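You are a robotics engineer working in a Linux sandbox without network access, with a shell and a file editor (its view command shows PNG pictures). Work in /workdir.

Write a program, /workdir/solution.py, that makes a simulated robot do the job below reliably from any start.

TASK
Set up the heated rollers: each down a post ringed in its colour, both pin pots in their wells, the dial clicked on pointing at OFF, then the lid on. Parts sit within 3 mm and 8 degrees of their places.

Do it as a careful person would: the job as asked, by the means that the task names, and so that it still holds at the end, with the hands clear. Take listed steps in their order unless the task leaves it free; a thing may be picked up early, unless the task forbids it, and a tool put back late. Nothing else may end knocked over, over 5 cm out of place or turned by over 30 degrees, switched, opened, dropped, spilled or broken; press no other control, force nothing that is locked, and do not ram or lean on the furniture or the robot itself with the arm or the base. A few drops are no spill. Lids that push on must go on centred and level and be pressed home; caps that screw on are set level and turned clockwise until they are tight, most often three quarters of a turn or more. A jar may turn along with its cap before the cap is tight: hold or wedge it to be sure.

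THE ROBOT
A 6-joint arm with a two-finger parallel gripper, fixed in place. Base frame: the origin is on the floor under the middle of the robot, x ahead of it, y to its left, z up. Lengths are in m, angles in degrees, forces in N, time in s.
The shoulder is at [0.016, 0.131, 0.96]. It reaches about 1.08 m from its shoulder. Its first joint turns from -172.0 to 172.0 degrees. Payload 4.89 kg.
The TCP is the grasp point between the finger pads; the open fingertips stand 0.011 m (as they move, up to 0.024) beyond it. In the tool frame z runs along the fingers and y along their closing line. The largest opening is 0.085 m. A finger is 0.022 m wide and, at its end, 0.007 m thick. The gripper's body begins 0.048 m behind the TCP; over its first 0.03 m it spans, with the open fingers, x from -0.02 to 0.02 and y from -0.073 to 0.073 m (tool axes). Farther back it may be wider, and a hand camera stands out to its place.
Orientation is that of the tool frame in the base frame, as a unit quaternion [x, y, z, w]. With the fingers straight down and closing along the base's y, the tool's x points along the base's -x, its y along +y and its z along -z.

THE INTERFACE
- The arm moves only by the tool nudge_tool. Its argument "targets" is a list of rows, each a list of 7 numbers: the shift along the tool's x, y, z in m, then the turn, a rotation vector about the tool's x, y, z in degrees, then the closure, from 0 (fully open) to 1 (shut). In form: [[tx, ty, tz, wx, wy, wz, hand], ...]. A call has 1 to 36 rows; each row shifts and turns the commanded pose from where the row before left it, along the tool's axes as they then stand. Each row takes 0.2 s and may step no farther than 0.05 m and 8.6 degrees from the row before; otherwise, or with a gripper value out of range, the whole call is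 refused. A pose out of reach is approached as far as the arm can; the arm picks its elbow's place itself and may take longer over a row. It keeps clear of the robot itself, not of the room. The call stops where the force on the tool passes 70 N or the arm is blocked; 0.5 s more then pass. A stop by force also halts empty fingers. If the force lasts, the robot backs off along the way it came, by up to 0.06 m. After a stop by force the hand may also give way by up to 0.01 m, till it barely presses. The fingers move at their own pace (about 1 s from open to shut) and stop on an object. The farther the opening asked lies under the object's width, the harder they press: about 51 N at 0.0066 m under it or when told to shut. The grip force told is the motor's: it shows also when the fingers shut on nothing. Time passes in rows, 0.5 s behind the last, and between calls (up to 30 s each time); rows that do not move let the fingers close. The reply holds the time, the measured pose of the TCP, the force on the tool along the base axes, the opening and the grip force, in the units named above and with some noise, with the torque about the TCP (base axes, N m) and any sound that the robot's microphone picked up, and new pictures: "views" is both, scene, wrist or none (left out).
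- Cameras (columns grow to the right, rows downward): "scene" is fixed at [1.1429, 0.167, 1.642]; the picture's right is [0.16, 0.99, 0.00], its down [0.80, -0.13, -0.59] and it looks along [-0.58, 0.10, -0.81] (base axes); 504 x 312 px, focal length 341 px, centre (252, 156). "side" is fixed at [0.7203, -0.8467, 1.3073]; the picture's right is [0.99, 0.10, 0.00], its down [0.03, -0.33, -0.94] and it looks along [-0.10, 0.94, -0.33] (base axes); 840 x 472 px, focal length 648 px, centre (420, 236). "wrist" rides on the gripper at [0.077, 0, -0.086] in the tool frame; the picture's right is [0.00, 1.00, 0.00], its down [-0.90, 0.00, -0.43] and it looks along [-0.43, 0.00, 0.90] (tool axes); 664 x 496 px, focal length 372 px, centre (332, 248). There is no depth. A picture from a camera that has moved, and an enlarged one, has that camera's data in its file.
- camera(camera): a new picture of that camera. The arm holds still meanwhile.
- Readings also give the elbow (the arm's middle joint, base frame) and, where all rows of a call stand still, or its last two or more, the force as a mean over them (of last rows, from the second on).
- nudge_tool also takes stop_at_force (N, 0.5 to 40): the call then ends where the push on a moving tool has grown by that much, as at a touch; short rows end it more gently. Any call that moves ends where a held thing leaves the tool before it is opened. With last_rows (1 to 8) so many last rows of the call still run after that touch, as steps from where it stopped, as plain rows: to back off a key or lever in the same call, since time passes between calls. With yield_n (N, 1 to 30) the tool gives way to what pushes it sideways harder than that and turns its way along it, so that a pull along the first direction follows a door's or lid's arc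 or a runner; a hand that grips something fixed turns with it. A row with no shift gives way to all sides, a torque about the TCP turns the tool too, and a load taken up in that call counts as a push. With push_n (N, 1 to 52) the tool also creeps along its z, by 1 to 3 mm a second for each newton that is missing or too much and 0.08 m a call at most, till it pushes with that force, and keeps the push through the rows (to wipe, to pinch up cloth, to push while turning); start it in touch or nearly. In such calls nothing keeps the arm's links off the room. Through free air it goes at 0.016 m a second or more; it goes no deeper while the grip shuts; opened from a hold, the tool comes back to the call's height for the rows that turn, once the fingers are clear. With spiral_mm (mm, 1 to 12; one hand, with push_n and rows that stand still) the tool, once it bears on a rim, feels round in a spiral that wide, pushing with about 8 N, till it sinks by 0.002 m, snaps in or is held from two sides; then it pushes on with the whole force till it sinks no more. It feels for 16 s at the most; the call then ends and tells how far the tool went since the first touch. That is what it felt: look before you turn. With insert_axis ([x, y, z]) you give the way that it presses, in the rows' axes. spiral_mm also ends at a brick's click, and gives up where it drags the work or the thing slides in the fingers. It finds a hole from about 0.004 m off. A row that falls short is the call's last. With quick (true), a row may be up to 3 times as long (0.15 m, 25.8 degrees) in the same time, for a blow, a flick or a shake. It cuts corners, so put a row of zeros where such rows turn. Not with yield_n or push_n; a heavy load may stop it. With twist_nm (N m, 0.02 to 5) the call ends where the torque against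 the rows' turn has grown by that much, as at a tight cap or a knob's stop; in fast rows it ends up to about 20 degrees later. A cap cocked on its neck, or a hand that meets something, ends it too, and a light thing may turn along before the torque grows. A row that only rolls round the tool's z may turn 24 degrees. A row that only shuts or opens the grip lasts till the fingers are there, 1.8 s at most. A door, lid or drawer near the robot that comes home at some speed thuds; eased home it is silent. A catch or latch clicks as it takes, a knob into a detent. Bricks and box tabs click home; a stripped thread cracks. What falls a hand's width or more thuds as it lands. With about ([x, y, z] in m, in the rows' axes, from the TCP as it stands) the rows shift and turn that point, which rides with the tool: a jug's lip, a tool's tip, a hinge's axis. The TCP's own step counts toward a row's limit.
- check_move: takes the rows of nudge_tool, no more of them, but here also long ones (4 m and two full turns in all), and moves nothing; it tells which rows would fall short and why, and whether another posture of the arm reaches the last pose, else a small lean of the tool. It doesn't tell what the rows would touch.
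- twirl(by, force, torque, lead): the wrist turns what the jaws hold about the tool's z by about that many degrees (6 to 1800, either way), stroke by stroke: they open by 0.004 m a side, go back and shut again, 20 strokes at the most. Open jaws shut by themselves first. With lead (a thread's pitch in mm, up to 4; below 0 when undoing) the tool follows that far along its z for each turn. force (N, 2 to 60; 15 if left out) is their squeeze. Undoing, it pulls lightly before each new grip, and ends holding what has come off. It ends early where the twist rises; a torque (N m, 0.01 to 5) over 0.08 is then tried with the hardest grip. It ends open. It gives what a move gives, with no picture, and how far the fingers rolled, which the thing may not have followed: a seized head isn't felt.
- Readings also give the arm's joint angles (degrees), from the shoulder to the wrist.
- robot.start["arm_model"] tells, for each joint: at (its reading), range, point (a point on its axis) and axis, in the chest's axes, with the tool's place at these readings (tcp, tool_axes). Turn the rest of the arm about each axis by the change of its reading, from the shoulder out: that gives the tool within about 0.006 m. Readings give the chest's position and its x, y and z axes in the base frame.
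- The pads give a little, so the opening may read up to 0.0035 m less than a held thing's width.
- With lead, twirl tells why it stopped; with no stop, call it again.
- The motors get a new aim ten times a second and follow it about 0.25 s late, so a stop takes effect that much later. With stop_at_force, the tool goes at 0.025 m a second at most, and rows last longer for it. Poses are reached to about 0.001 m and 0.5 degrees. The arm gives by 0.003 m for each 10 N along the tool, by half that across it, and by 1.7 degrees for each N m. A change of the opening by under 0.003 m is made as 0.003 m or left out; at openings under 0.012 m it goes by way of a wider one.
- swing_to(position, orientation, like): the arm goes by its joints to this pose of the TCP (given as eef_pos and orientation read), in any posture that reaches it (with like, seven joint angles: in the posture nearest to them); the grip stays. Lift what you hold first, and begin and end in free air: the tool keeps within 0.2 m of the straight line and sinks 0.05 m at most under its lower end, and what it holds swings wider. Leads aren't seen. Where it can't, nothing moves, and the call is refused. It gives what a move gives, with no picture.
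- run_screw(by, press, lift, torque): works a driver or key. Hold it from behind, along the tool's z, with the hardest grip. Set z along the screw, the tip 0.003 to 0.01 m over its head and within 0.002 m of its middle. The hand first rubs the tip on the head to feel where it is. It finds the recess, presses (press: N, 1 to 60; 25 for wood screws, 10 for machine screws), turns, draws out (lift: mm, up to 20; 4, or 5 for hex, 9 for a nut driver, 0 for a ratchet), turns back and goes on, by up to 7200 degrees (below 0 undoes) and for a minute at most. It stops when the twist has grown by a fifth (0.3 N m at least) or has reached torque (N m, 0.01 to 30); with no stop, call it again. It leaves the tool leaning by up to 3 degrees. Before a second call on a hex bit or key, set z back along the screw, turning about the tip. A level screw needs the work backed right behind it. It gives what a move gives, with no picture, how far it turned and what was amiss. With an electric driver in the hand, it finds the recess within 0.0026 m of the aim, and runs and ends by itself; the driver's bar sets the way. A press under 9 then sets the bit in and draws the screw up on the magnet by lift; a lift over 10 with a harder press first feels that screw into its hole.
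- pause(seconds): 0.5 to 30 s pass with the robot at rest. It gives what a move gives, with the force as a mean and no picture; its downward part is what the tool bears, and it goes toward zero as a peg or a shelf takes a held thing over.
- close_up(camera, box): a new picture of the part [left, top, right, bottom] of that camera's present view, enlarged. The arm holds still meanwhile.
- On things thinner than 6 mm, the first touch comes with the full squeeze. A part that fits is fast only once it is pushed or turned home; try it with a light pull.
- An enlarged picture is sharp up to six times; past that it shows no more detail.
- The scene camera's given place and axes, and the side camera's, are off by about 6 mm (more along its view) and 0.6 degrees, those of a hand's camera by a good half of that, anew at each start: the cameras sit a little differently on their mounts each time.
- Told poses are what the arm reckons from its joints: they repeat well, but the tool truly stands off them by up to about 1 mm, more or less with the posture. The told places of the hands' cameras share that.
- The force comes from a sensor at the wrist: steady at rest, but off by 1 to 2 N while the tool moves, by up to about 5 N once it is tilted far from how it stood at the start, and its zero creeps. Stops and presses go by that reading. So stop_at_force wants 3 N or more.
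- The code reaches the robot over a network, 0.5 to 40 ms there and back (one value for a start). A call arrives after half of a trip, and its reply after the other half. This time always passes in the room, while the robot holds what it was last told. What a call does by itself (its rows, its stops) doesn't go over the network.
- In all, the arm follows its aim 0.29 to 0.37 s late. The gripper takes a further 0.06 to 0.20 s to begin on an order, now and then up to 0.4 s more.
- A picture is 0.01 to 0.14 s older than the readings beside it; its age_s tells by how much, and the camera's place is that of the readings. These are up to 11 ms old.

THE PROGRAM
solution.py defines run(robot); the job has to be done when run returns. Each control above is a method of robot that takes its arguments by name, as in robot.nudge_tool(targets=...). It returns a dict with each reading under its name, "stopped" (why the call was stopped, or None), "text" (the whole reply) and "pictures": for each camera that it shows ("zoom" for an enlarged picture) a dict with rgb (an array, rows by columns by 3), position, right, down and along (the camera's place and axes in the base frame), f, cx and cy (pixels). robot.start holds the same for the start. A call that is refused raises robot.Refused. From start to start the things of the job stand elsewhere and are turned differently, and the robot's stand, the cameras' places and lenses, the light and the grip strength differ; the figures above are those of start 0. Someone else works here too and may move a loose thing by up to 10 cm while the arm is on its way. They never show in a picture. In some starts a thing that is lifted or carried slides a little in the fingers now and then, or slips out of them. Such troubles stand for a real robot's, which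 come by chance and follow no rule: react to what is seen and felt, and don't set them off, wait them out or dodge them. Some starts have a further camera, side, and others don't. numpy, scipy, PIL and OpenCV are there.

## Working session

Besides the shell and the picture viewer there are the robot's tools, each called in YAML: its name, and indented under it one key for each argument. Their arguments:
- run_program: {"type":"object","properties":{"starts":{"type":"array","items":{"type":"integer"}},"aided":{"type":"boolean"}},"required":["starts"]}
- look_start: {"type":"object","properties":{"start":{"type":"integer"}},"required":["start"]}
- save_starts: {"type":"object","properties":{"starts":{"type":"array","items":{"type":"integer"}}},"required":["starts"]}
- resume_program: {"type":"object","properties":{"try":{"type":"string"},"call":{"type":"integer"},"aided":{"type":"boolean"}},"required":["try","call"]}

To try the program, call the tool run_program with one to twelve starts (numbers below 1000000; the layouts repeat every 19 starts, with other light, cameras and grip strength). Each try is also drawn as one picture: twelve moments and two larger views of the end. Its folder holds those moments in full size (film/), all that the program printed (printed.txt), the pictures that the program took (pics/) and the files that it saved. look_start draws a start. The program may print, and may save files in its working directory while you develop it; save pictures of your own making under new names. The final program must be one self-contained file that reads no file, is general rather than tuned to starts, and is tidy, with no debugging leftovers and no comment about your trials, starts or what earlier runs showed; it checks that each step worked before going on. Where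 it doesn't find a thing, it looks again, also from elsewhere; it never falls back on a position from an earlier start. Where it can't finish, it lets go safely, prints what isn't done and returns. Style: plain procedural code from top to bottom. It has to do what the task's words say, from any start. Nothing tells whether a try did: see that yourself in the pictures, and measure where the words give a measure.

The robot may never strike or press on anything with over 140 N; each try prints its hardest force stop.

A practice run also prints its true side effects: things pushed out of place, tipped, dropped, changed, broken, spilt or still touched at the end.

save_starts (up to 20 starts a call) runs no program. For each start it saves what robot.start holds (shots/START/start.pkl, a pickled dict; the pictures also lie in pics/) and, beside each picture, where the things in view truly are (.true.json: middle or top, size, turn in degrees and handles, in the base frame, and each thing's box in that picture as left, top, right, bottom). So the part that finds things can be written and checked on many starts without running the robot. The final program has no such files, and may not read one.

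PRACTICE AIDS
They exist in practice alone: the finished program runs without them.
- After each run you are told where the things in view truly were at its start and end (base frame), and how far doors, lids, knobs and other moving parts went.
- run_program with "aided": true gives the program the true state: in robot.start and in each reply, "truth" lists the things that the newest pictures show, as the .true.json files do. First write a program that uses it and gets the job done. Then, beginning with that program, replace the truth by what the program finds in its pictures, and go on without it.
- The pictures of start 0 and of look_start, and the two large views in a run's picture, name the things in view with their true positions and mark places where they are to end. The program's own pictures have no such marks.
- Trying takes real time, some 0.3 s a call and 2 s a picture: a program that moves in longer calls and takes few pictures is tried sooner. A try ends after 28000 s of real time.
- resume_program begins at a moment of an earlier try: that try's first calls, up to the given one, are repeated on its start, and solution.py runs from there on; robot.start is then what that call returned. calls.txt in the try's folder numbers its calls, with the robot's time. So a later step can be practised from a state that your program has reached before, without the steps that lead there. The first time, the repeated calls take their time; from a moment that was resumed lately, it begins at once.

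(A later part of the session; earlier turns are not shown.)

run_program:
  starts: [21,30,32,33,34,35,36,37]

```text
start 21: the program crashed; ended at 40 s after 20 calls; force stops 0; side effects: none; picture: runs/013_start21/film.png
truly, at the start (base frame, m): large roller middle [0.565, 0.214, 0.799], turned -80.0 degrees; large roller middle [0.625, 0.18, 0.799], turned -85.0 degrees; large roller middle [0.801, 0.238, 0.778], turned 131.0 degrees; large roller middle [0.3, 0.554, 0.799], turned 106.0 degrees; medium roller middle [0.34, 0.592, 0.799], turned 135.0 degrees; medium roller middle [0.271, 0.609, 0.799], turned 137.0 degrees; medium roller middle [0.625, 0.279, 0.799], turned -60.0 degrees; medium roller middle [0.675, 0.23, 0.799], turned 40.0 degrees; small roller middle [0.181, 0.471, 0.799], turned -10.0 degrees; small roller middle [0.721, 0.147, 0.799], turned -27.0 degrees; pin pot middle [0.221, 0.439, 0.79], turned -117.0 degrees; pin pot middle [0.592, 0.063, 0.79], turned -62.0 degrees; roller lid middle [0.119, 0.681, 0.817], turned 130.0 degrees; heat dial middle [0.576, 0.131, 0.776], turned -95.0 degrees; roller case middle [0.433, 0.377, 0.811], turned -45.0 degrees; craft board middle [0.399, 0.4, 0.764], turned -45.0 degrees
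truly, at the end (base frame, m): large roller middle [0.565, 0.214, 0.799], turned -80.0 degrees; large roller middle [0.625, 0.18, 0.799], turned -85.0 degrees; large roller middle [0.801, 0.238, 0.778], turned 131.0 degrees; large roller middle [0.3, 0.554, 0.799], turned 106.0 degrees; medium roller middle [0.34, 0.592, 0.799], turned 135.0 degrees; medium roller middle [0.271, 0.609, 0.799], turned 137.0 degrees; medium roller middle [0.625, 0.279, 0.799], turned -60.0 degrees; medium roller middle [0.675, 0.23, 0.799], turned 40.0 degrees; small roller middle [0.181, 0.471, 0.799], turned -10.0 degrees; small roller middle [0.721, 0.147, 0.799], turned -27.0 degrees; pin pot middle [0.221, 0.439, 0.79], turned -117.0 degrees; pin pot middle [0.592, 0.063, 0.79], turned -62.0 degrees; roller lid middle [0.119, 0.681, 0.817], turned 130.0 degrees; heat dial middle [0.576, 0.131, 0.776], turned -95.0 degrees; mask spatula middle [0.748, 0.3, 0.763], turned -45.0 degrees; face brush head middle [0.781, 0.449, 0.874], turned to 0.0 degrees (shut 0.0, open 360.0)
truly, parts that move: face brush head turns from 0 (shut) to 360 (open) degrees: 0 at the start, 0 to 0 on the way, 0 at the end
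Traceback (most recent call last):
  File "solution.py", line 1135, in run
    work(S)
    ~~~~^^^
  File "solution.py", line 1122, in work
    search(S)
    ~~~~~~^^^
  File "solution.py", line 760, in search
    remember(S, spot(S, snap(S), floor, 0.28))
                ~~~~^^^^^^^^^^^^^^^^^^^^^^^^^
  File "solution.py", line 574, in spot
    for p, yaw in spot_oblongs(view, "dial" if kind == "pot" else kind, (HEIGHT[kind], WIDTH[kind]), level, half, known):
                  ~~~~~~~~~~~~^^^^^^^^^^^^^^^^^^^^^^^^^^^^^^^^^^^^^^^^^^^^^^^^^^^^^^^^^^^^^^^^^^^^^^^^^^^^^^^^^^^^^^^^^^
  File "solution.py", line 521, in spot_oblongs
    cv2.fillConvexPoly(mask, cv2.convexHull(np.int32(project(view, cloud_of(thing)))), 0)
                                                                   ~~~~~~~~^^^^^^^
  File "solution.py", line 251, in cloud_of
    return thing.p + shape_of(thing.kind)[0][0] @ thing.R.T
           ^^^^^^^
AttributeError: 'NoneType' object has no attribute 'p'

start 30: the program crashed; ended at 40 s after 20 calls; force stops 0; side effects: none; picture: runs/013_start30/film.png
truly, at the start (base frame, m): large roller middle [0.788, 0.23, 0.799], turned -20.0 degrees; large roller middle [0.838, 0.18, 0.799], turned -85.0 degrees; large roller middle [0.939, 0.135, 0.799], turned -119.0 degrees; large roller middle [0.5, 0.517, 0.799], turned -35.0 degrees; medium roller middle [0.55, 0.567, 0.799], turned -110.0 degrees; medium roller middle [0.47, 0.593, 0.799], turned 68.0 degrees; medium roller middle [0.857, 0.275, 0.799], turned -10.0 degrees; medium roller middle [0.887, 0.23, 0.799], turned 40.0 degrees; small roller middle [0.375, 0.512, 0.799], turned 58.0 degrees; small roller middle [0.885, 0.11, 0.799], turned 164.0 degrees; pin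 pot middle [0.443, 0.481, 0.79], turned -151.0 degrees; pin pot middle [0.846, 0.064, 0.79], turned -135.0 degrees; roller lid middle [0.316, 0.68, 0.817], turned -52.0 degrees; heat dial middle [0.782, 0.156, 0.776], turned 34.0 degrees; craft board middle [0.612, 0.4, 0.764], turned -45.0 degrees; roller case middle [0.645, 0.377, 0.811], turned -45.0 degrees
truly, at the end (base frame, m): large roller middle [0.788, 0.23, 0.799], turned -20.0 degrees; large roller middle [0.838, 0.18, 0.799], turned -85.0 degrees; large roller middle [0.939, 0.135, 0.799], turned -119.0 degrees; large roller middle [0.5, 0.517, 0.799], turned -35.0 degrees; medium roller middle [0.55, 0.567, 0.799], turned -110.0 degrees; medium roller middle [0.47, 0.593, 0.799], turned 68.0 degrees; medium roller middle [0.857, 0.275, 0.799], turned -10.0 degrees; medium roller middle [0.887, 0.23, 0.799], turned 40.0 degrees; small roller middle [0.375, 0.512, 0.799], turned 58.0 degrees; small roller middle [0.885, 0.11, 0.799], turned 164.0 degrees; pin pot middle [0.443, 0.481, 0.79], turned -151.0 degrees; pin pot middle [0.846, 0.064, 0.79], turned -135.0 degrees; roller lid middle [0.316, 0.68, 0.817], turned -52.0 degrees; heat dial middle [0.782, 0.156, 0.776], turned 34.0 degrees; face brush head middle [0.993, 0.449, 0.874], turned to 0.0 degrees (shut 0.0, open 360.0); mask spatula middle [0.968, 0.291, 0.763], turned -45.0 degrees
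truly, parts that move: face brush head turns from 0 (shut) to 360 (open) degrees: 0 at the start, 0 to 0 on the way, 0 at the end
Traceback (most recent call last):
  File "solution.py", line 1135, in run
    work(S)
    ~~~~^^^
  File "solution.py", line 1122, in work
    search(S)
    ~~~~~~^^^
  File "solution.py", line 760, in search
    remember(S, spot(S, snap(S), floor, 0.28))
                ~~~~^^^^^^^^^^^^^^^^^^^^^^^^^
  File "solution.py", line 574, in spot
    for p, yaw in spot_oblongs(view, "dial" if kind == "pot" else kind, (HEIGHT[kind], WIDTH[kind]), level, half, known):
                  ~~~~~~~~~~~~^^^^^^^^^^^^^^^^^^^^^^^^^^^^^^^^^^^^^^^^^^^^^^^^^^^^^^^^^^^^^^^^^^^^^^^^^^^^^^^^^^^^^^^^^^
  File "solution.py", line 521, in spot_oblongs
    cv2.fillConvexPoly(mask, cv2.convexHull(np.int32(project(view, cloud_of(thing)))), 0)
                                                                   ~~~~~~~~^^^^^^^
  File "solution.py", line 251, in cloud_of
    return thing.p + shape_of(thing.kind)[0][0] @ thing.R.T
           ^^^^^^^
AttributeError: 'NoneType' object has no attribute 'p'

start 32: the program crashed; ended at 44 s after 20 calls; force stops 0; side effects: none; picture: runs/013_start32/film.png
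truly, at the start (base frame, m): large roller middle [0.682, 0.265, 0.799], turned -20.0 degrees; large roller middle [0.731, 0.215, 0.799], turned -85.0 degrees; large roller middle [0.83, 0.215, 0.799], turned 25.0 degrees; large roller middle [0.394, 0.553, 0.799], turned -35.0 degrees; medium roller middle [0.406, 0.63, 0.799], turned 89.0 degrees; medium roller middle [0.345, 0.602, 0.799], turned 0.0 degrees; medium roller middle [0.746, 0.349, 0.799], turned 110.0 degrees; medium roller middle [0.788, 0.282, 0.799], turned -90.0 degrees; small roller middle [0.285, 0.541, 0.799], turned -48.0 degrees; small roller middle [0.781, 0.166, 0.799], turned -75.0 degrees; pin pot middle [0.345, 0.503, 0.79], turned -45.0 degrees; pin pot middle [0.739, 0.098, 0.79], turned 101.0 degrees; roller lid middle [0.243, 0.698, 0.817], turned 45.0 degrees; heat dial middle [0.682, 0.166, 0.776], turned -95.0 degrees
truly, at the end (base frame, m): large roller middle [0.682, 0.265, 0.799], turned -20.0 degrees; large roller middle [0.731, 0.215, 0.799], turned -85.0 degrees; large roller middle [0.83, 0.215, 0.799], turned 25.0 degrees; large roller middle [0.394, 0.553, 0.799], turned -35.0 degrees; medium roller middle [0.406, 0.63, 0.799], turned 89.0 degrees; medium roller middle [0.345, 0.602, 0.799], turned 0.0 degrees; medium roller middle [0.746, 0.349, 0.799], turned 110.0 degrees; medium roller middle [0.788, 0.282, 0.799], turned -90.0 degrees; small roller middle [0.285, 0.541, 0.799], turned -48.0 degrees; small roller middle [0.781, 0.166, 0.799], turned -75.0 degrees; pin pot middle [0.345, 0.503, 0.79], turned -45.0 degrees; pin pot middle [0.739, 0.098, 0.79], turned 101.0 degrees; roller lid middle [0.243, 0.698, 0.817], turned 45.0 degrees; heat dial middle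 [0.682, 0.166, 0.776], turned -95.0 degrees; face brush head middle [0.887, 0.484, 0.874], turned to 0.0 degrees (shut 0.0, open 360.0); mask spatula middle [0.862, 0.326, 0.763], turned -45.0 degrees
truly, parts that move: face brush head turns from 0 (shut) to 360 (open) degrees: 0 at the start, 0 to 0 on the way, 0 at the end
Traceback (most recent call last):
  File "solution.py", line 1135, in run
    work(S)
    ~~~~^^^
  File "solution.py", line 1122, in work
    search(S)
    ~~~~~~^^^
  File "solution.py", line 760, in search
    remember(S, spot(S, snap(S), floor, 0.28))
                ~~~~^^^^^^^^^^^^^^^^^^^^^^^^^
  File "solution.py", line 574, in spot
    for p, yaw in spot_oblongs(view, "dial" if kind == "pot" else kind, (HEIGHT[kind], WIDTH[kind]), level, half, known):
                  ~~~~~~~~~~~~^^^^^^^^^^^^^^^^^^^^^^^^^^^^^^^^^^^^^^^^^^^^^^^^^^^^^^^^^^^^^^^^^^^^^^^^^^^^^^^^^^^^^^^^^^
  File "solution.py", line 521, in spot_oblongs
    cv2.fillConvexPoly(mask, cv2.convexHull(np.int32(project(view, cloud_of(thing)))), 0)
                                                                   ~~~~~~~~^^^^^^^
  File "solution.py", line 251, in cloud_of
    return thing.p + shape_of(thing.kind)[0][0] @ thing.R.T
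           ^^^^^^^
AttributeError: 'NoneType' object has no attribute 'p'

start 33: the program crashed; ended at 44 s after 20 calls; force stops 0; side effects: none; picture: runs/013_start33/film.png
truly, at the start (base frame, m): large roller middle [0.823, 0.265, 0.799], turned -20.0 degrees; large roller middle [0.873, 0.215, 0.799], turned -85.0 degrees; large roller middle [1.06, 0.263, 0.778], turned -48.0 degrees; large roller middle [0.536, 0.553, 0.799], turned -35.0 degrees; medium roller middle [0.585, 0.602, 0.799], turned -110.0 degrees; medium roller middle [0.499, 0.591, 0.799], turned 48.0 degrees; medium roller middle [0.869, 0.296, 0.799], turned 59.0 degrees; medium roller middle [0.944, 0.196, 0.799], turned 116.0 degrees; small roller middle [0.412, 0.557, 0.799], turned -112.0 degrees; small roller middle [0.941, 0.131, 0.799], turned -69.0 degrees; pin pot middle [0.486, 0.503, 0.79], turned -45.0 degrees; pin pot middle [0.883, 0.1, 0.79], turned -59.0 degrees; roller lid middle [0.384, 0.698, 0.817], turned 45.0 degrees; heat dial middle [0.788, 0.176, 0.776], turned 173.0 degrees; roller case middle [0.681, 0.412, 0.811], turned -45.0 degrees
truly, at the end (base frame, m): large roller middle [0.823, 0.265, 0.799], turned -20.0 degrees; large roller middle [0.873, 0.215, 0.799], turned -85.0 degrees; large roller middle [1.06, 0.263, 0.778], turned -48.0 degrees; large roller middle [0.536, 0.553, 0.799], turned -35.0 degrees; medium roller middle [0.585, 0.602, 0.799], turned -110.0 degrees; medium roller middle [0.499, 0.591, 0.799], turned 48.0 degrees; medium roller middle [0.869, 0.296, 0.799], turned 59.0 degrees; medium roller middle [0.944, 0.196, 0.799], turned 116.0 degrees; small roller middle [0.412, 0.557, 0.799], turned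 -112.0 degrees; small roller middle [0.941, 0.131, 0.799], turned -69.0 degrees; pin pot middle [0.486, 0.503, 0.79], turned -45.0 degrees; pin pot middle [0.883, 0.1, 0.79], turned -59.0 degrees; roller lid middle [0.384, 0.698, 0.817], turned 45.0 degrees; heat dial middle [0.788, 0.176, 0.776], turned 173.0 degrees; face brush head middle [1.028, 0.484, 0.874], turned to 0.0 degrees (shut 0.0, open 360.0); mask spatula middle [1.003, 0.326, 0.763], turned -45.0 degrees
truly, parts that move: face brush head turns from 0 (shut) to 360 (open) degrees: 0 at the start, 0 to 0 on the way, 0 at the end
Traceback (most recent call last):
  File "solution.py", line 1135, in run
    work(S)
    ~~~~^^^
  File "solution.py", line 1122, in work
    search(S)
    ~~~~~~^^^
  File "solution.py", line 760, in search
    remember(S, spot(S, snap(S), floor, 0.28))
                ~~~~^^^^^^^^^^^^^^^^^^^^^^^^^
  File "solution.py", line 574, in spot
    for p, yaw in spot_oblongs(view, "dial" if kind == "pot" else kind, (HEIGHT[kind], WIDTH[kind]), level, half, known):
                  ~~~~~~~~~~~~^^^^^^^^^^^^^^^^^^^^^^^^^^^^^^^^^^^^^^^^^^^^^^^^^^^^^^^^^^^^^^^^^^^^^^^^^^^^^^^^^^^^^^^^^^
  File "solution.py", line 521, in spot_oblongs
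    cv2.fillConvexPoly(mask, cv2.convexHull(np.int32(project(view, cloud_of(thing)))), 0)
                                                                   ~~~~~~~~^^^^^^^
  File "solution.py", line 251, in cloud_of
    return thing.p + shape_of(thing.kind)[0][0] @ thing.R.T
           ^^^^^^^
AttributeError: 'NoneType' object has no attribute 'p'

start 34: the program crashed; ended at 43 s after 20 calls; force stops 0; side effects: none; picture: runs/013_start34/film.png
truly, at the start (base frame, m): large roller middle [0.682, 0.265, 0.799], turned -20.0 degrees; large roller middle [0.732, 0.215, 0.799], turned -85.0 degrees; large roller middle [0.83, 0.215, 0.799], turned 25.0 degrees; large roller middle [0.433, 0.583, 0.799], turned -132.0 degrees; medium roller middle [0.505, 0.64, 0.785], turned -32.0 degrees; medium roller middle [0.381, 0.657, 0.799], turned -98.0 degrees; medium roller middle [0.762, 0.326, 0.799], turned 31.0 degrees; medium roller middle [0.805, 0.296, 0.799], turned -96.0 degrees; small roller middle [0.295, 0.553, 0.799], turned 10.0 degrees; small roller middle [0.801, 0.173, 0.799], turned -115.0 degrees; pin pot middle [0.33, 0.512, 0.79], turned 109.0 degrees; pin pot middle [0.738, 0.091, 0.79], turned 125.0 degrees; roller lid middle [0.243, 0.698, 0.817], turned 45.0 degrees; heat dial middle [0.643, 0.154, 0.776], turned 106.0 degrees; roller case middle [0.539, 0.412, 0.811], turned -45.0 degrees; craft board middle [0.506, 0.435, 0.764], turned -45.0 degrees
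truly, at the end (base frame, m): large roller middle [0.682, 0.265, 0.799], turned -20.0 degrees; large roller middle [0.732, 0.215, 0.799], turned -85.0 degrees; large roller middle [0.83, 0.215, 0.799], turned 25.0 degrees; large roller middle [0.433, 0.583, 0.799], turned -132.0 degrees; medium roller middle [0.505, 0.64, 0.785], turned -32.0 degrees; medium roller middle [0.381, 0.657, 0.799], turned -98.0 degrees; medium roller middle [0.762, 0.326, 0.799], turned 31.0 degrees; medium roller middle [0.805, 0.296, 0.799], turned -96.0 degrees; small roller middle [0.295, 0.553, 0.799], turned 10.0 degrees; small roller middle [0.801, 0.173, 0.799], turned -115.0 degrees; pin pot middle [0.33, 0.512, 0.79], turned 109.0 degrees; pin pot middle [0.738, 0.091, 0.79], turned 125.0 degrees; roller lid middle [0.243, 0.698, 0.817], turned 45.0 degrees; heat dial middle [0.643, 0.154, 0.776], turned 106.0 degrees; mask spatula middle [0.862, 0.326, 0.763], turned -45.0 degrees; face brush head middle [0.887, 0.484, 0.874], turned to 0.0 degrees (shut 0.0, open 360.0)
truly, parts that move: face brush head turns from 0 (shut) to 360 (open) degrees: 0 at the start, 0 to 0 on the way, 0 at the end
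Traceback (most recent call last):
  File "solution.py", line 1135, in run
    work(S)
    ~~~~^^^
  File "solution.py", line 1122, in work
    search(S)
    ~~~~~~^^^
  File "solution.py", line 760, in search
    remember(S, spot(S, snap(S), floor, 0.28))
                ~~~~^^^^^^^^^^^^^^^^^^^^^^^^^
  File "solution.py", line 574, in spot
    for p, yaw in spot_oblongs(view, "dial" if kind == "pot" else kind, (HEIGHT[kind], WIDTH[kind]), level, half, known):
                  ~~~~~~~~~~~~^^^^^^^^^^^^^^^^^^^^^^^^^^^^^^^^^^^^^^^^^^^^^^^^^^^^^^^^^^^^^^^^^^^^^^^^^^^^^^^^^^^^^^^^^^
  File "solution.py", line 521, in spot_oblongs
    cv2.fillConvexPoly(mask, cv2.convexHull(np.int32(project(view, cloud_of(thing)))), 0)
                                                                   ~~~~~~~~^^^^^^^
  File "solution.py", line 251, in cloud_of
    return thing.p + shape_of(thing.kind)[0][0] @ thing.R.T
           ^^^^^^^
AttributeError: 'NoneType' object has no attribute 'p'

start 35: the program crashed; ended at 45 s after 20 calls; force stops 0; side effects: none; picture: runs/013_start35/film.png
truly, at the start (base frame, m): large roller middle [0.717, 0.23, 0.799], turned -20.0 degrees; large roller middle [0.749, 0.171, 0.799], turned -124.0 degrees; large roller middle [0.832, 0.142, 0.799], turned 62.0 degrees; large roller middle [0.429, 0.517, 0.799], turned -35.0 degrees; medium roller middle [0.457, 0.571, 0.799], turned 40.0 degrees; medium roller middle [0.367, 0.589, 0.799], turned -62.0 degrees; medium roller middle [0.767, 0.279, 0.799], turned -60.0 degrees; medium roller middle [0.823, 0.249, 0.799], turned -126.0 degrees; small roller middle [0.307, 0.513, 0.799], turned -85.0 degrees; small roller middle [0.804, 0.077, 0.799], turned 10.0 degrees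; pin pot middle [0.38, 0.468, 0.79], turned -45.0 degrees; pin pot middle [0.759, 0.031, 0.79], turned 110.0 degrees; roller lid middle [0.278, 0.663, 0.817], turned 45.0 degrees; heat dial middle [0.684, 0.108, 0.776], turned 138.0 degrees
truly, at the end (base frame, m): large roller middle [0.717, 0.23, 0.799], turned -20.0 degrees; large roller middle [0.749, 0.171, 0.799], turned -124.0 degrees; large roller middle [0.832, 0.142, 0.799], turned 62.0 degrees; large roller middle [0.429, 0.517, 0.799], turned -35.0 degrees; medium roller middle [0.457, 0.571, 0.799], turned 40.0 degrees; medium roller middle [0.367, 0.589, 0.799], turned -62.0 degrees; medium roller middle [0.767, 0.279, 0.799], turned -60.0 degrees; medium roller middle [0.823, 0.249, 0.799], turned -126.0 degrees; small roller middle [0.307, 0.513, 0.799], turned -85.0 degrees; small roller middle [0.804, 0.077, 0.799], turned 10.0 degrees; pin pot middle [0.38, 0.468, 0.79], turned -45.0 degrees; pin pot middle [0.759, 0.031, 0.79], turned 110.0 degrees; roller lid middle [0.278, 0.663, 0.817], turned 45.0 degrees; heat dial middle [0.684, 0.108, 0.776], turned 138.0 degrees; mask spatula middle [0.897, 0.291, 0.763], turned -45.0 degrees; face brush head middle [0.922, 0.449, 0.874], turned to 0.0 degrees (shut 0.0, open 360.0)
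truly, parts that move: face brush head turns from 0 (shut) to 360 (open) degrees: 0 at the start, 0 to 0 on the way, 0 at the end
Traceback (most recent call last):
  File "solution.py", line 1135, in run
    work(S)
    ~~~~^^^
  File "solution.py", line 1122, in work
    search(S)
    ~~~~~~^^^
  File "solution.py", line 760, in search
    remember(S, spot(S, snap(S), floor, 0.28))
                ~~~~^^^^^^^^^^^^^^^^^^^^^^^^^
  File "solution.py", line 574, in spot
    for p, yaw in spot_oblongs(view, "dial" if kind == "pot" else kind, (HEIGHT[kind], WIDTH[kind]), level, half, known):
                  ~~~~~~~~~~~~^^^^^^^^^^^^^^^^^^^^^^^^^^^^^^^^^^^^^^^^^^^^^^^^^^^^^^^^^^^^^^^^^^^^^^^^^^^^^^^^^^^^^^^^^^
  File "solution.py", line 521, in spot_oblongs
    cv2.fillConvexPoly(mask, cv2.convexHull(np.int32(project(view, cloud_of(thing)))), 0)
                                                                   ~~~~~~~~^^^^^^^
  File "solution.py", line 251, in cloud_of
    return thing.p + shape_of(thing.kind)[0][0] @ thing.R.T
           ^^^^^^^
AttributeError: 'NoneType' object has no attribute 'p'

start 36: the program crashed; ended at 46 s after 20 calls; force stops 0; side effects: none; picture: runs/013_start36/film.png
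truly, at the start (base frame, m): large roller middle [0.67, 0.077, 0.799], turned 4.0 degrees; large roller middle [0.734, 0.051, 0.799], turned 47.0 degrees; large roller middle [0.856, 0.073, 0.799], turned 171.0 degrees; large roller middle [0.37, 0.378, 0.799], turned -27.0 degrees; medium roller middle [0.463, 0.536, 0.788], turned -12.0 degrees; medium roller middle [0.308, 0.434, 0.799], turned -169.0 degrees; medium roller middle [0.77, 0.19, 0.799], turned -101.0 degrees; medium roller middle [0.759, 0.12, 0.799], turned -120.0 degrees; small roller middle [0.234, 0.422, 0.799], turned 43.0 degrees; small roller middle [0.786, -0.018, 0.799], turned 78.0 degrees; pin pot middle [0.308, 0.351, 0.79], turned -128.0 degrees; pin pot middle [0.733, -0.06, 0.79], turned 16.0 degrees; roller lid middle [0.234, 0.576, 0.817], turned 136.0 degrees; heat dial middle [0.653, 0.001, 0.776], turned 126.0 degrees; nail polish cap middle [0.317, 0.687, 0.799], turned -43.0 degrees; tool pot middle [0.378, 0.675, 0.81], turned -45.0 degrees
truly, at the end (base frame, m): large roller middle [0.67, 0.077, 0.799], turned 4.0 degrees; large roller middle [0.734, 0.051, 0.799], turned 47.0 degrees; large roller middle [0.856, 0.073, 0.799], turned 171.0 degrees; large roller middle [0.37, 0.378, 0.799], turned -27.0 degrees; medium roller middle [0.463, 0.536, 0.788], turned -12.0 degrees; medium roller middle [0.308, 0.434, 0.799], turned -169.0 degrees; medium roller middle [0.77, 0.19, 0.799], turned -101.0 degrees; medium roller middle [0.759, 0.12, 0.799], turned -120.0 degrees; small roller middle [0.234, 0.422, 0.799], turned 43.0 degrees; small roller middle [0.786, -0.018, 0.799], turned 78.0 degrees; pin pot middle [0.308, 0.351, 0.79], turned -128.0 degrees; pin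 pot middle [0.733, -0.06, 0.79], turned 16.0 degrees; roller lid middle [0.234, 0.576, 0.817], turned 136.0 degrees; heat dial middle [0.653, 0.001, 0.776], turned 126.0 degrees; mask spatula middle [0.862, 0.185, 0.763], turned -45.0 degrees; face brush head middle [0.887, 0.342, 0.874], turned to 0.0 degrees (shut 0.0, open 360.0)
truly, parts that move: face brush head turns from 0 (shut) to 360 (open) degrees: 0 at the start, 0 to 0 on the way, 0 at the end
Traceback (most recent call last):
  File "solution.py", line 1135, in run
    work(S)
    ~~~~^^^
  File "solution.py", line 1122, in work
    search(S)
    ~~~~~~^^^
  File "solution.py", line 760, in search
    remember(S, spot(S, snap(S), floor, 0.28))
                ~~~~^^^^^^^^^^^^^^^^^^^^^^^^^
  File "solution.py", line 574, in spot
    for p, yaw in spot_oblongs(view, "dial" if kind == "pot" else kind, (HEIGHT[kind], WIDTH[kind]), level, half, known):
                  ~~~~~~~~~~~~^^^^^^^^^^^^^^^^^^^^^^^^^^^^^^^^^^^^^^^^^^^^^^^^^^^^^^^^^^^^^^^^^^^^^^^^^^^^^^^^^^^^^^^^^^
  File "solution.py", line 521, in spot_oblongs
    cv2.fillConvexPoly(mask, cv2.convexHull(np.int32(project(view, cloud_of(thing)))), 0)
                                                                   ~~~~~~~~^^^^^^^
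  File "solution.py", line 251, in cloud_of
    return thing.p + shape_of(thing.kind)[0][0] @ thing.R.T
           ^^^^^^^
AttributeError: 'NoneType' object has no attribute 'p'

start 37: the program crashed; ended at 42 s after 20 calls; force stops 0; side effects: none; picture: runs/013_start37/film.png
truly, at the start (base frame, m): large roller middle [0.593, 0.168, 0.799], turned -48.0 degrees; large roller middle [0.675, 0.176, 0.799], turned 0.0 degrees; large roller middle [0.804, 0.145, 0.799], turned -105.0 degrees; large roller middle [0.324, 0.482, 0.799], turned -35.0 degrees; medium roller middle [0.371, 0.556, 0.799], turned -9.0 degrees; medium roller middle [0.242, 0.516, 0.799], turned 26.0 degrees; medium roller middle [0.66, 0.273, 0.799], turned -154.0 degrees; medium roller middle [0.766, 0.266, 0.78], turned -53.0 degrees; small roller middle [0.206, 0.457, 0.799], turned -85.0 degrees; small roller middle [0.675, 0.06, 0.799], turned 155.0 degrees; pin pot middle [0.267, 0.398, 0.79], turned -32.0 degrees; pin pot middle [0.652, 0.006, 0.79], turned 68.0 degrees; roller lid middle [0.172, 0.628, 0.817], turned 45.0 degrees; heat dial middle [0.586, 0.067, 0.776], turned 166.0 degrees; roller case middle [0.468, 0.341, 0.811], turned -45.0 degrees; craft board middle [0.435, 0.364, 0.764], turned -45.0 degrees
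truly, at the end (base frame, m): large roller middle [0.593, 0.168, 0.799], turned -48.0 degrees; large roller middle [0.675, 0.176, 0.799], turned 0.0 degrees; large roller middle [0.804, 0.145, 0.799], turned -105.0 degrees; large roller middle [0.324, 0.482, 0.799], turned -35.0 degrees; medium roller middle [0.371, 0.556, 0.799], turned -9.0 degrees; medium roller middle [0.242, 0.516, 0.799], turned 26.0 degrees; medium roller middle [0.66, 0.273, 0.799], turned -154.0 degrees; medium roller middle [0.766, 0.266, 0.78], turned -53.0 degrees; small roller middle [0.206, 0.457, 0.799], turned -85.0 degrees; small roller middle [0.675, 0.06, 0.799], turned 155.0 degrees; pin pot middle [0.267, 0.398, 0.79], turned -32.0 degrees; pin pot middle [0.652, 0.006, 0.79], turned 68.0 degrees; roller lid middle [0.172, 0.628, 0.817], turned 45.0 degrees; heat dial middle [0.586, 0.067, 0.776], turned 166.0 degrees; face brush head middle [0.816, 0.413, 0.874], turned to 0.0 degrees (shut 0.0, open 360.0); mask spatula middle [0.791, 0.255, 0.763], turned -45.0 degrees
truly, parts that move: face brush head turns from 0 (shut) to 360 (open) degrees: 0 at the start, 0 to 0 on the way, 0 at the end
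Traceback (most recent call last):
  File "solution.py", line 1135, in run
    work(S)
    ~~~~^^^
  File "solution.py", line 1122, in work
    search(S)
    ~~~~~~^^^
  File "solution.py", line 760, in search
    remember(S, spot(S, snap(S), floor, 0.28))
                ~~~~^^^^^^^^^^^^^^^^^^^^^^^^^
  File "solution.py", line 574, in spot
    for p, yaw in spot_oblongs(view, "dial" if kind == "pot" else kind, (HEIGHT[kind], WIDTH[kind]), level, half, known):
                  ~~~~~~~~~~~~^^^^^^^^^^^^^^^^^^^^^^^^^^^^^^^^^^^^^^^^^^^^^^^^^^^^^^^^^^^^^^^^^^^^^^^^^^^^^^^^^^^^^^^^^^
  File "solution.py", line 521, in spot_oblongs
    cv2.fillConvexPoly(mask, cv2.convexHull(np.int32(project(view, cloud_of(thing)))), 0)
                                                                   ~~~~~~~~^^^^^^^
  File "solution.py", line 251, in cloud_of
    return thing.p + shape_of(thing.kind)[0][0] @ thing.R.T
           ^^^^^^^
AttributeError: 'NoneType' object has no attribute 'p'
```

```bash
cd /workdir && wc -l parts/*.py && cat build.sh && grep -n "def spot" -A70 parts/e_find.py | head -170
```

```text
  120 parts/a_head.py
   97 parts/b_arm.py
  162 parts/c_pic.py
   86 parts/d_case.py
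  113 parts/e_find.py
  135 parts/f_plan.py
  379 parts/g_do.py
   49 parts/z_state.py
 1141 total
cat parts/a_head.py parts/b_arm.py parts/c_pic.py parts/d_case.py parts/e_find.py parts/f_plan.py parts/g_do.py parts/z_state.py > solution.py
if [ "$1" = final ]; then grep -v '# DEV$' solution.py > /tmp/s.py; mv /tmp/s.py solution.py; fi
python3 -c "import ast;ast.parse(open('solution.py').read())"
17:def spot_standing(view, kind, centre, half):
18-    """Upright round parts of one kind whose tops are about level with centre and within half of it."""
19-    ground = plane(centre, 0, half + 0.02, 0.001)
20-    pixels = project(view, ground)
21-    rgb, lab = sample(view.rgb, pixels), sample(view.lab, pixels)
22-    radius = WIDTH[kind] / 2
23-    distance = np.linalg.norm(plane(np.zeros(3), 0, 0.02, 0.001), axis=2)
24-    ring = np.float32((distance > (0.009 if kind in ROLLERS else 0)) & (distance < radius - 0.001))
25-    face = cv2.filter2D(likeness(cv2.GaussianBlur(rgb, (3, 3), 0), kind), -1, ring / ring.sum())
26-    rows, columns = np.nonzero(face[20:-20, 20:-20] > 0.55) + np.array([[20], [20]])
27-    rim = np.zeros(face.shape, np.float32)
28-    for inner, outer in zip(circle(radius * 1000 - 2, 0, 24), circle(radius * 1000 + 2, 0, 24)):
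29-        (x0, y0, _), (x1, y1, _) = np.round([inner, outer]).astype(int)
30-        step = np.nan_to_num(np.linalg.norm(lab[rows + y0, columns + x0] - lab[rows + y1, columns + x1], axis=1))
31-        rim[rows, columns] += np.minimum(step / 10, 1) / 24
32-    if kind in ROLLERS:
33-        light = np.nan_to_num(lab[..., 0])
34-        rim *= np.clip(3 - 3 * cv2.blur(light, (5, 5)) / (cv2.filter2D(light, -1, ring / ring.sum()) + 1e-3), 0, 1)
35-    score = cv2.GaussianBlur(rim * face, (5, 5), 0)
36-    things = []
37-    for _ in range(10):
38-        _, best, _, (column, row) = cv2.minMaxLoc(score)
39-        if best < 0.3:
40-            break
41-        cv2.circle(score, (column, row), 22, 0, -1)
42-        p = ground[row, column]
43-        yaw = 0.0 if kind == "pot" else mark_yaw(view, kind, p, np.eye(3))
44-        if yaw is not None:
45-            thing = fit([view], kind, p, spin(yaw), [0.003, 0.003, 0.006, 0, 0, 0.2 * (kind != "pot")])
46-            print("   cand", kind, p.round(3), round(best, 2), thing.match.round(2), thing.p.round(4)) if DEBUG else None  # DEV
47-            if thing.match.min() > 0.5:
48-                things.append(thing)
49-    return things
50-
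51-
52:def spot_oblongs(view, paint, size, centre, half, known):
53-    """Middles and directions of sharp-edged oblongs in this paint and size that belong to none of the known things."""
54-    mask = likeness(cv2.GaussianBlur(view.rgb, (3, 3), 0), paint)
55-    for thing in known:
56-        cv2.fillConvexPoly(mask, cv2.convexHull(np.int32(project(view, cloud_of(thing)))), 0)
57-    length, width = (round(side / 0.002) for side in size)
58-    guesses = []
59-    for yaw in range(0, 180, 10):
60-        ground = plane(centre, yaw, half + 0.03, 0.002)
61-        pixels = project(view, ground)
62-        lab, rim = sample(view.lab, pixels), 0.0
63-        for axis, extent, kernel in ((0, width, (length, 1)), (1, length, (1, width))):
64-            step = np.nan_to_num(np.linalg.norm(np.roll(lab, 1, axis) - np.roll(lab, -1, axis), axis=2))
65-            edge = cv2.dilate(cv2.blur(np.minimum(step / 12, 1), kernel), np.ones((3, 3)))
66-            rim = rim + (np.roll(edge, extent // 2 + 1, axis) + np.roll(edge, -(extent // 2) - 1, axis)) / 4
67-        score = (rim * cv2.blur(np.nan_to_num(sample(mask, pixels)), (length - 2, width - 2)))[15:-15, 15:-15]
68-        for row, column in np.argwhere((score > 0.45) & (score == cv2.dilate(score, np.ones((9, 9))))):
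69-            guesses.append((score[row, column], ground[row + 15, column + 15], yaw))
70-    oblongs = []
71-    for _, p, yaw in sorted(guesses, key=lambda guess: -guess[0]):
72-        if all(np.linalg.norm(p - other) > 0.02 for other, _ in oblongs):
73-            oblongs.append((p, yaw))
74-    return oblongs[:6]
75-
76-
77-def cap_side(view, pot):
78-    """How much bluer a lying pot is at the end taken for its top than at the other: its cap is bluish."""
79-    axis, sight = pot.R[:, 2], view.at - pot.p
80-    side = unit(sight - axis * (axis @ sight)) * WIDTH["pot"] / 2
81-    band = np.linspace(0.002, 0.007, 12)[:, None]
82-    cap, foot = (sample(view.rgb, project(view, pot.p + side - axis * depth)) for depth in (band, HEIGHT["pot"] - band))
83-    return np.nan_to_num(np.median(tint_of(cap)[:, 1] - tint_of(foot)[:, 1]))
84-
85-
86-def fit_lying(view, kind, p, yaw):
87-    """The best fit of a round part on its side, level or with one end raised; None if it is poor."""
88-    fits = []
89-    for tip in (0.0, 0.45, -0.45):
90-        R = spin(yaw) @ turn([0, np.pi / 2 + tip, 0])
91-        top = p + unit(view.at - p) * abs(tip) * 0.025 + R[:, 2] * HEIGHT[kind] / 2
92-        fits.append(fit([view], kind, top, R, [0.006, 0.006, 0.008, 0.2, 0.2, 0.2], (0.008, 0.004, 0.002, 0.001), [0]))
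93-    thing = max(fits, key=lambda thing: thing.match[0])
94-    if kind == "pot" and cap_side(view, thing) < 0:
95-        thing.p, thing.R = 2 * middle(thing) - thing.p, thing.R * [1, -1, -1]
96-    thing.cap = cap_side(view, thing)  # DEV
97-    return thing if thing.match[0] > 0.6 and (kind != "pot" or cap_side(view, thing) > 0.03) else None
98-
99-
100:def spot(S, view, floor, half):
101-    """All the parts that a view shows standing or lying about level with the point floor, within half of it."""
102-    things = [thing for kind in ROLLERS + ("pot", "dial") for thing in spot_standing(view, kind, floor + HEIGHT[kind] * UP, half)]
103-    for p, yaw in spot_oblongs(view, "lid", (0.060, WIDTH["lid"]), floor + (HEIGHT["lid"] - 0.008) * UP, half, []):
104-        thing = fit([view], "lid", p + 0.008 * UP, spin(yaw), [0.006, 0.006, 0.004, 0, 0, 0.1], (0.007, 0.004, 0.002, 0.001), [0])
105-        things.append(thing if thing.match[0] > 0.42 else None)
106-    known = things + [seated(S, *place) for place in S.filled]
107-    for kind in ROLLERS + ("pot",):
108-        level = floor + (WIDTH[kind] / 2 - 0.004) * UP
109-        for p, yaw in spot_oblongs(view, "dial" if kind == "pot" else kind, (HEIGHT[kind], WIDTH[kind]), level, half, known):
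110-            things.append(fit_lying(view, kind, p, yaw))
111-    return [thing for thing in things if thing]
112-
113-
```

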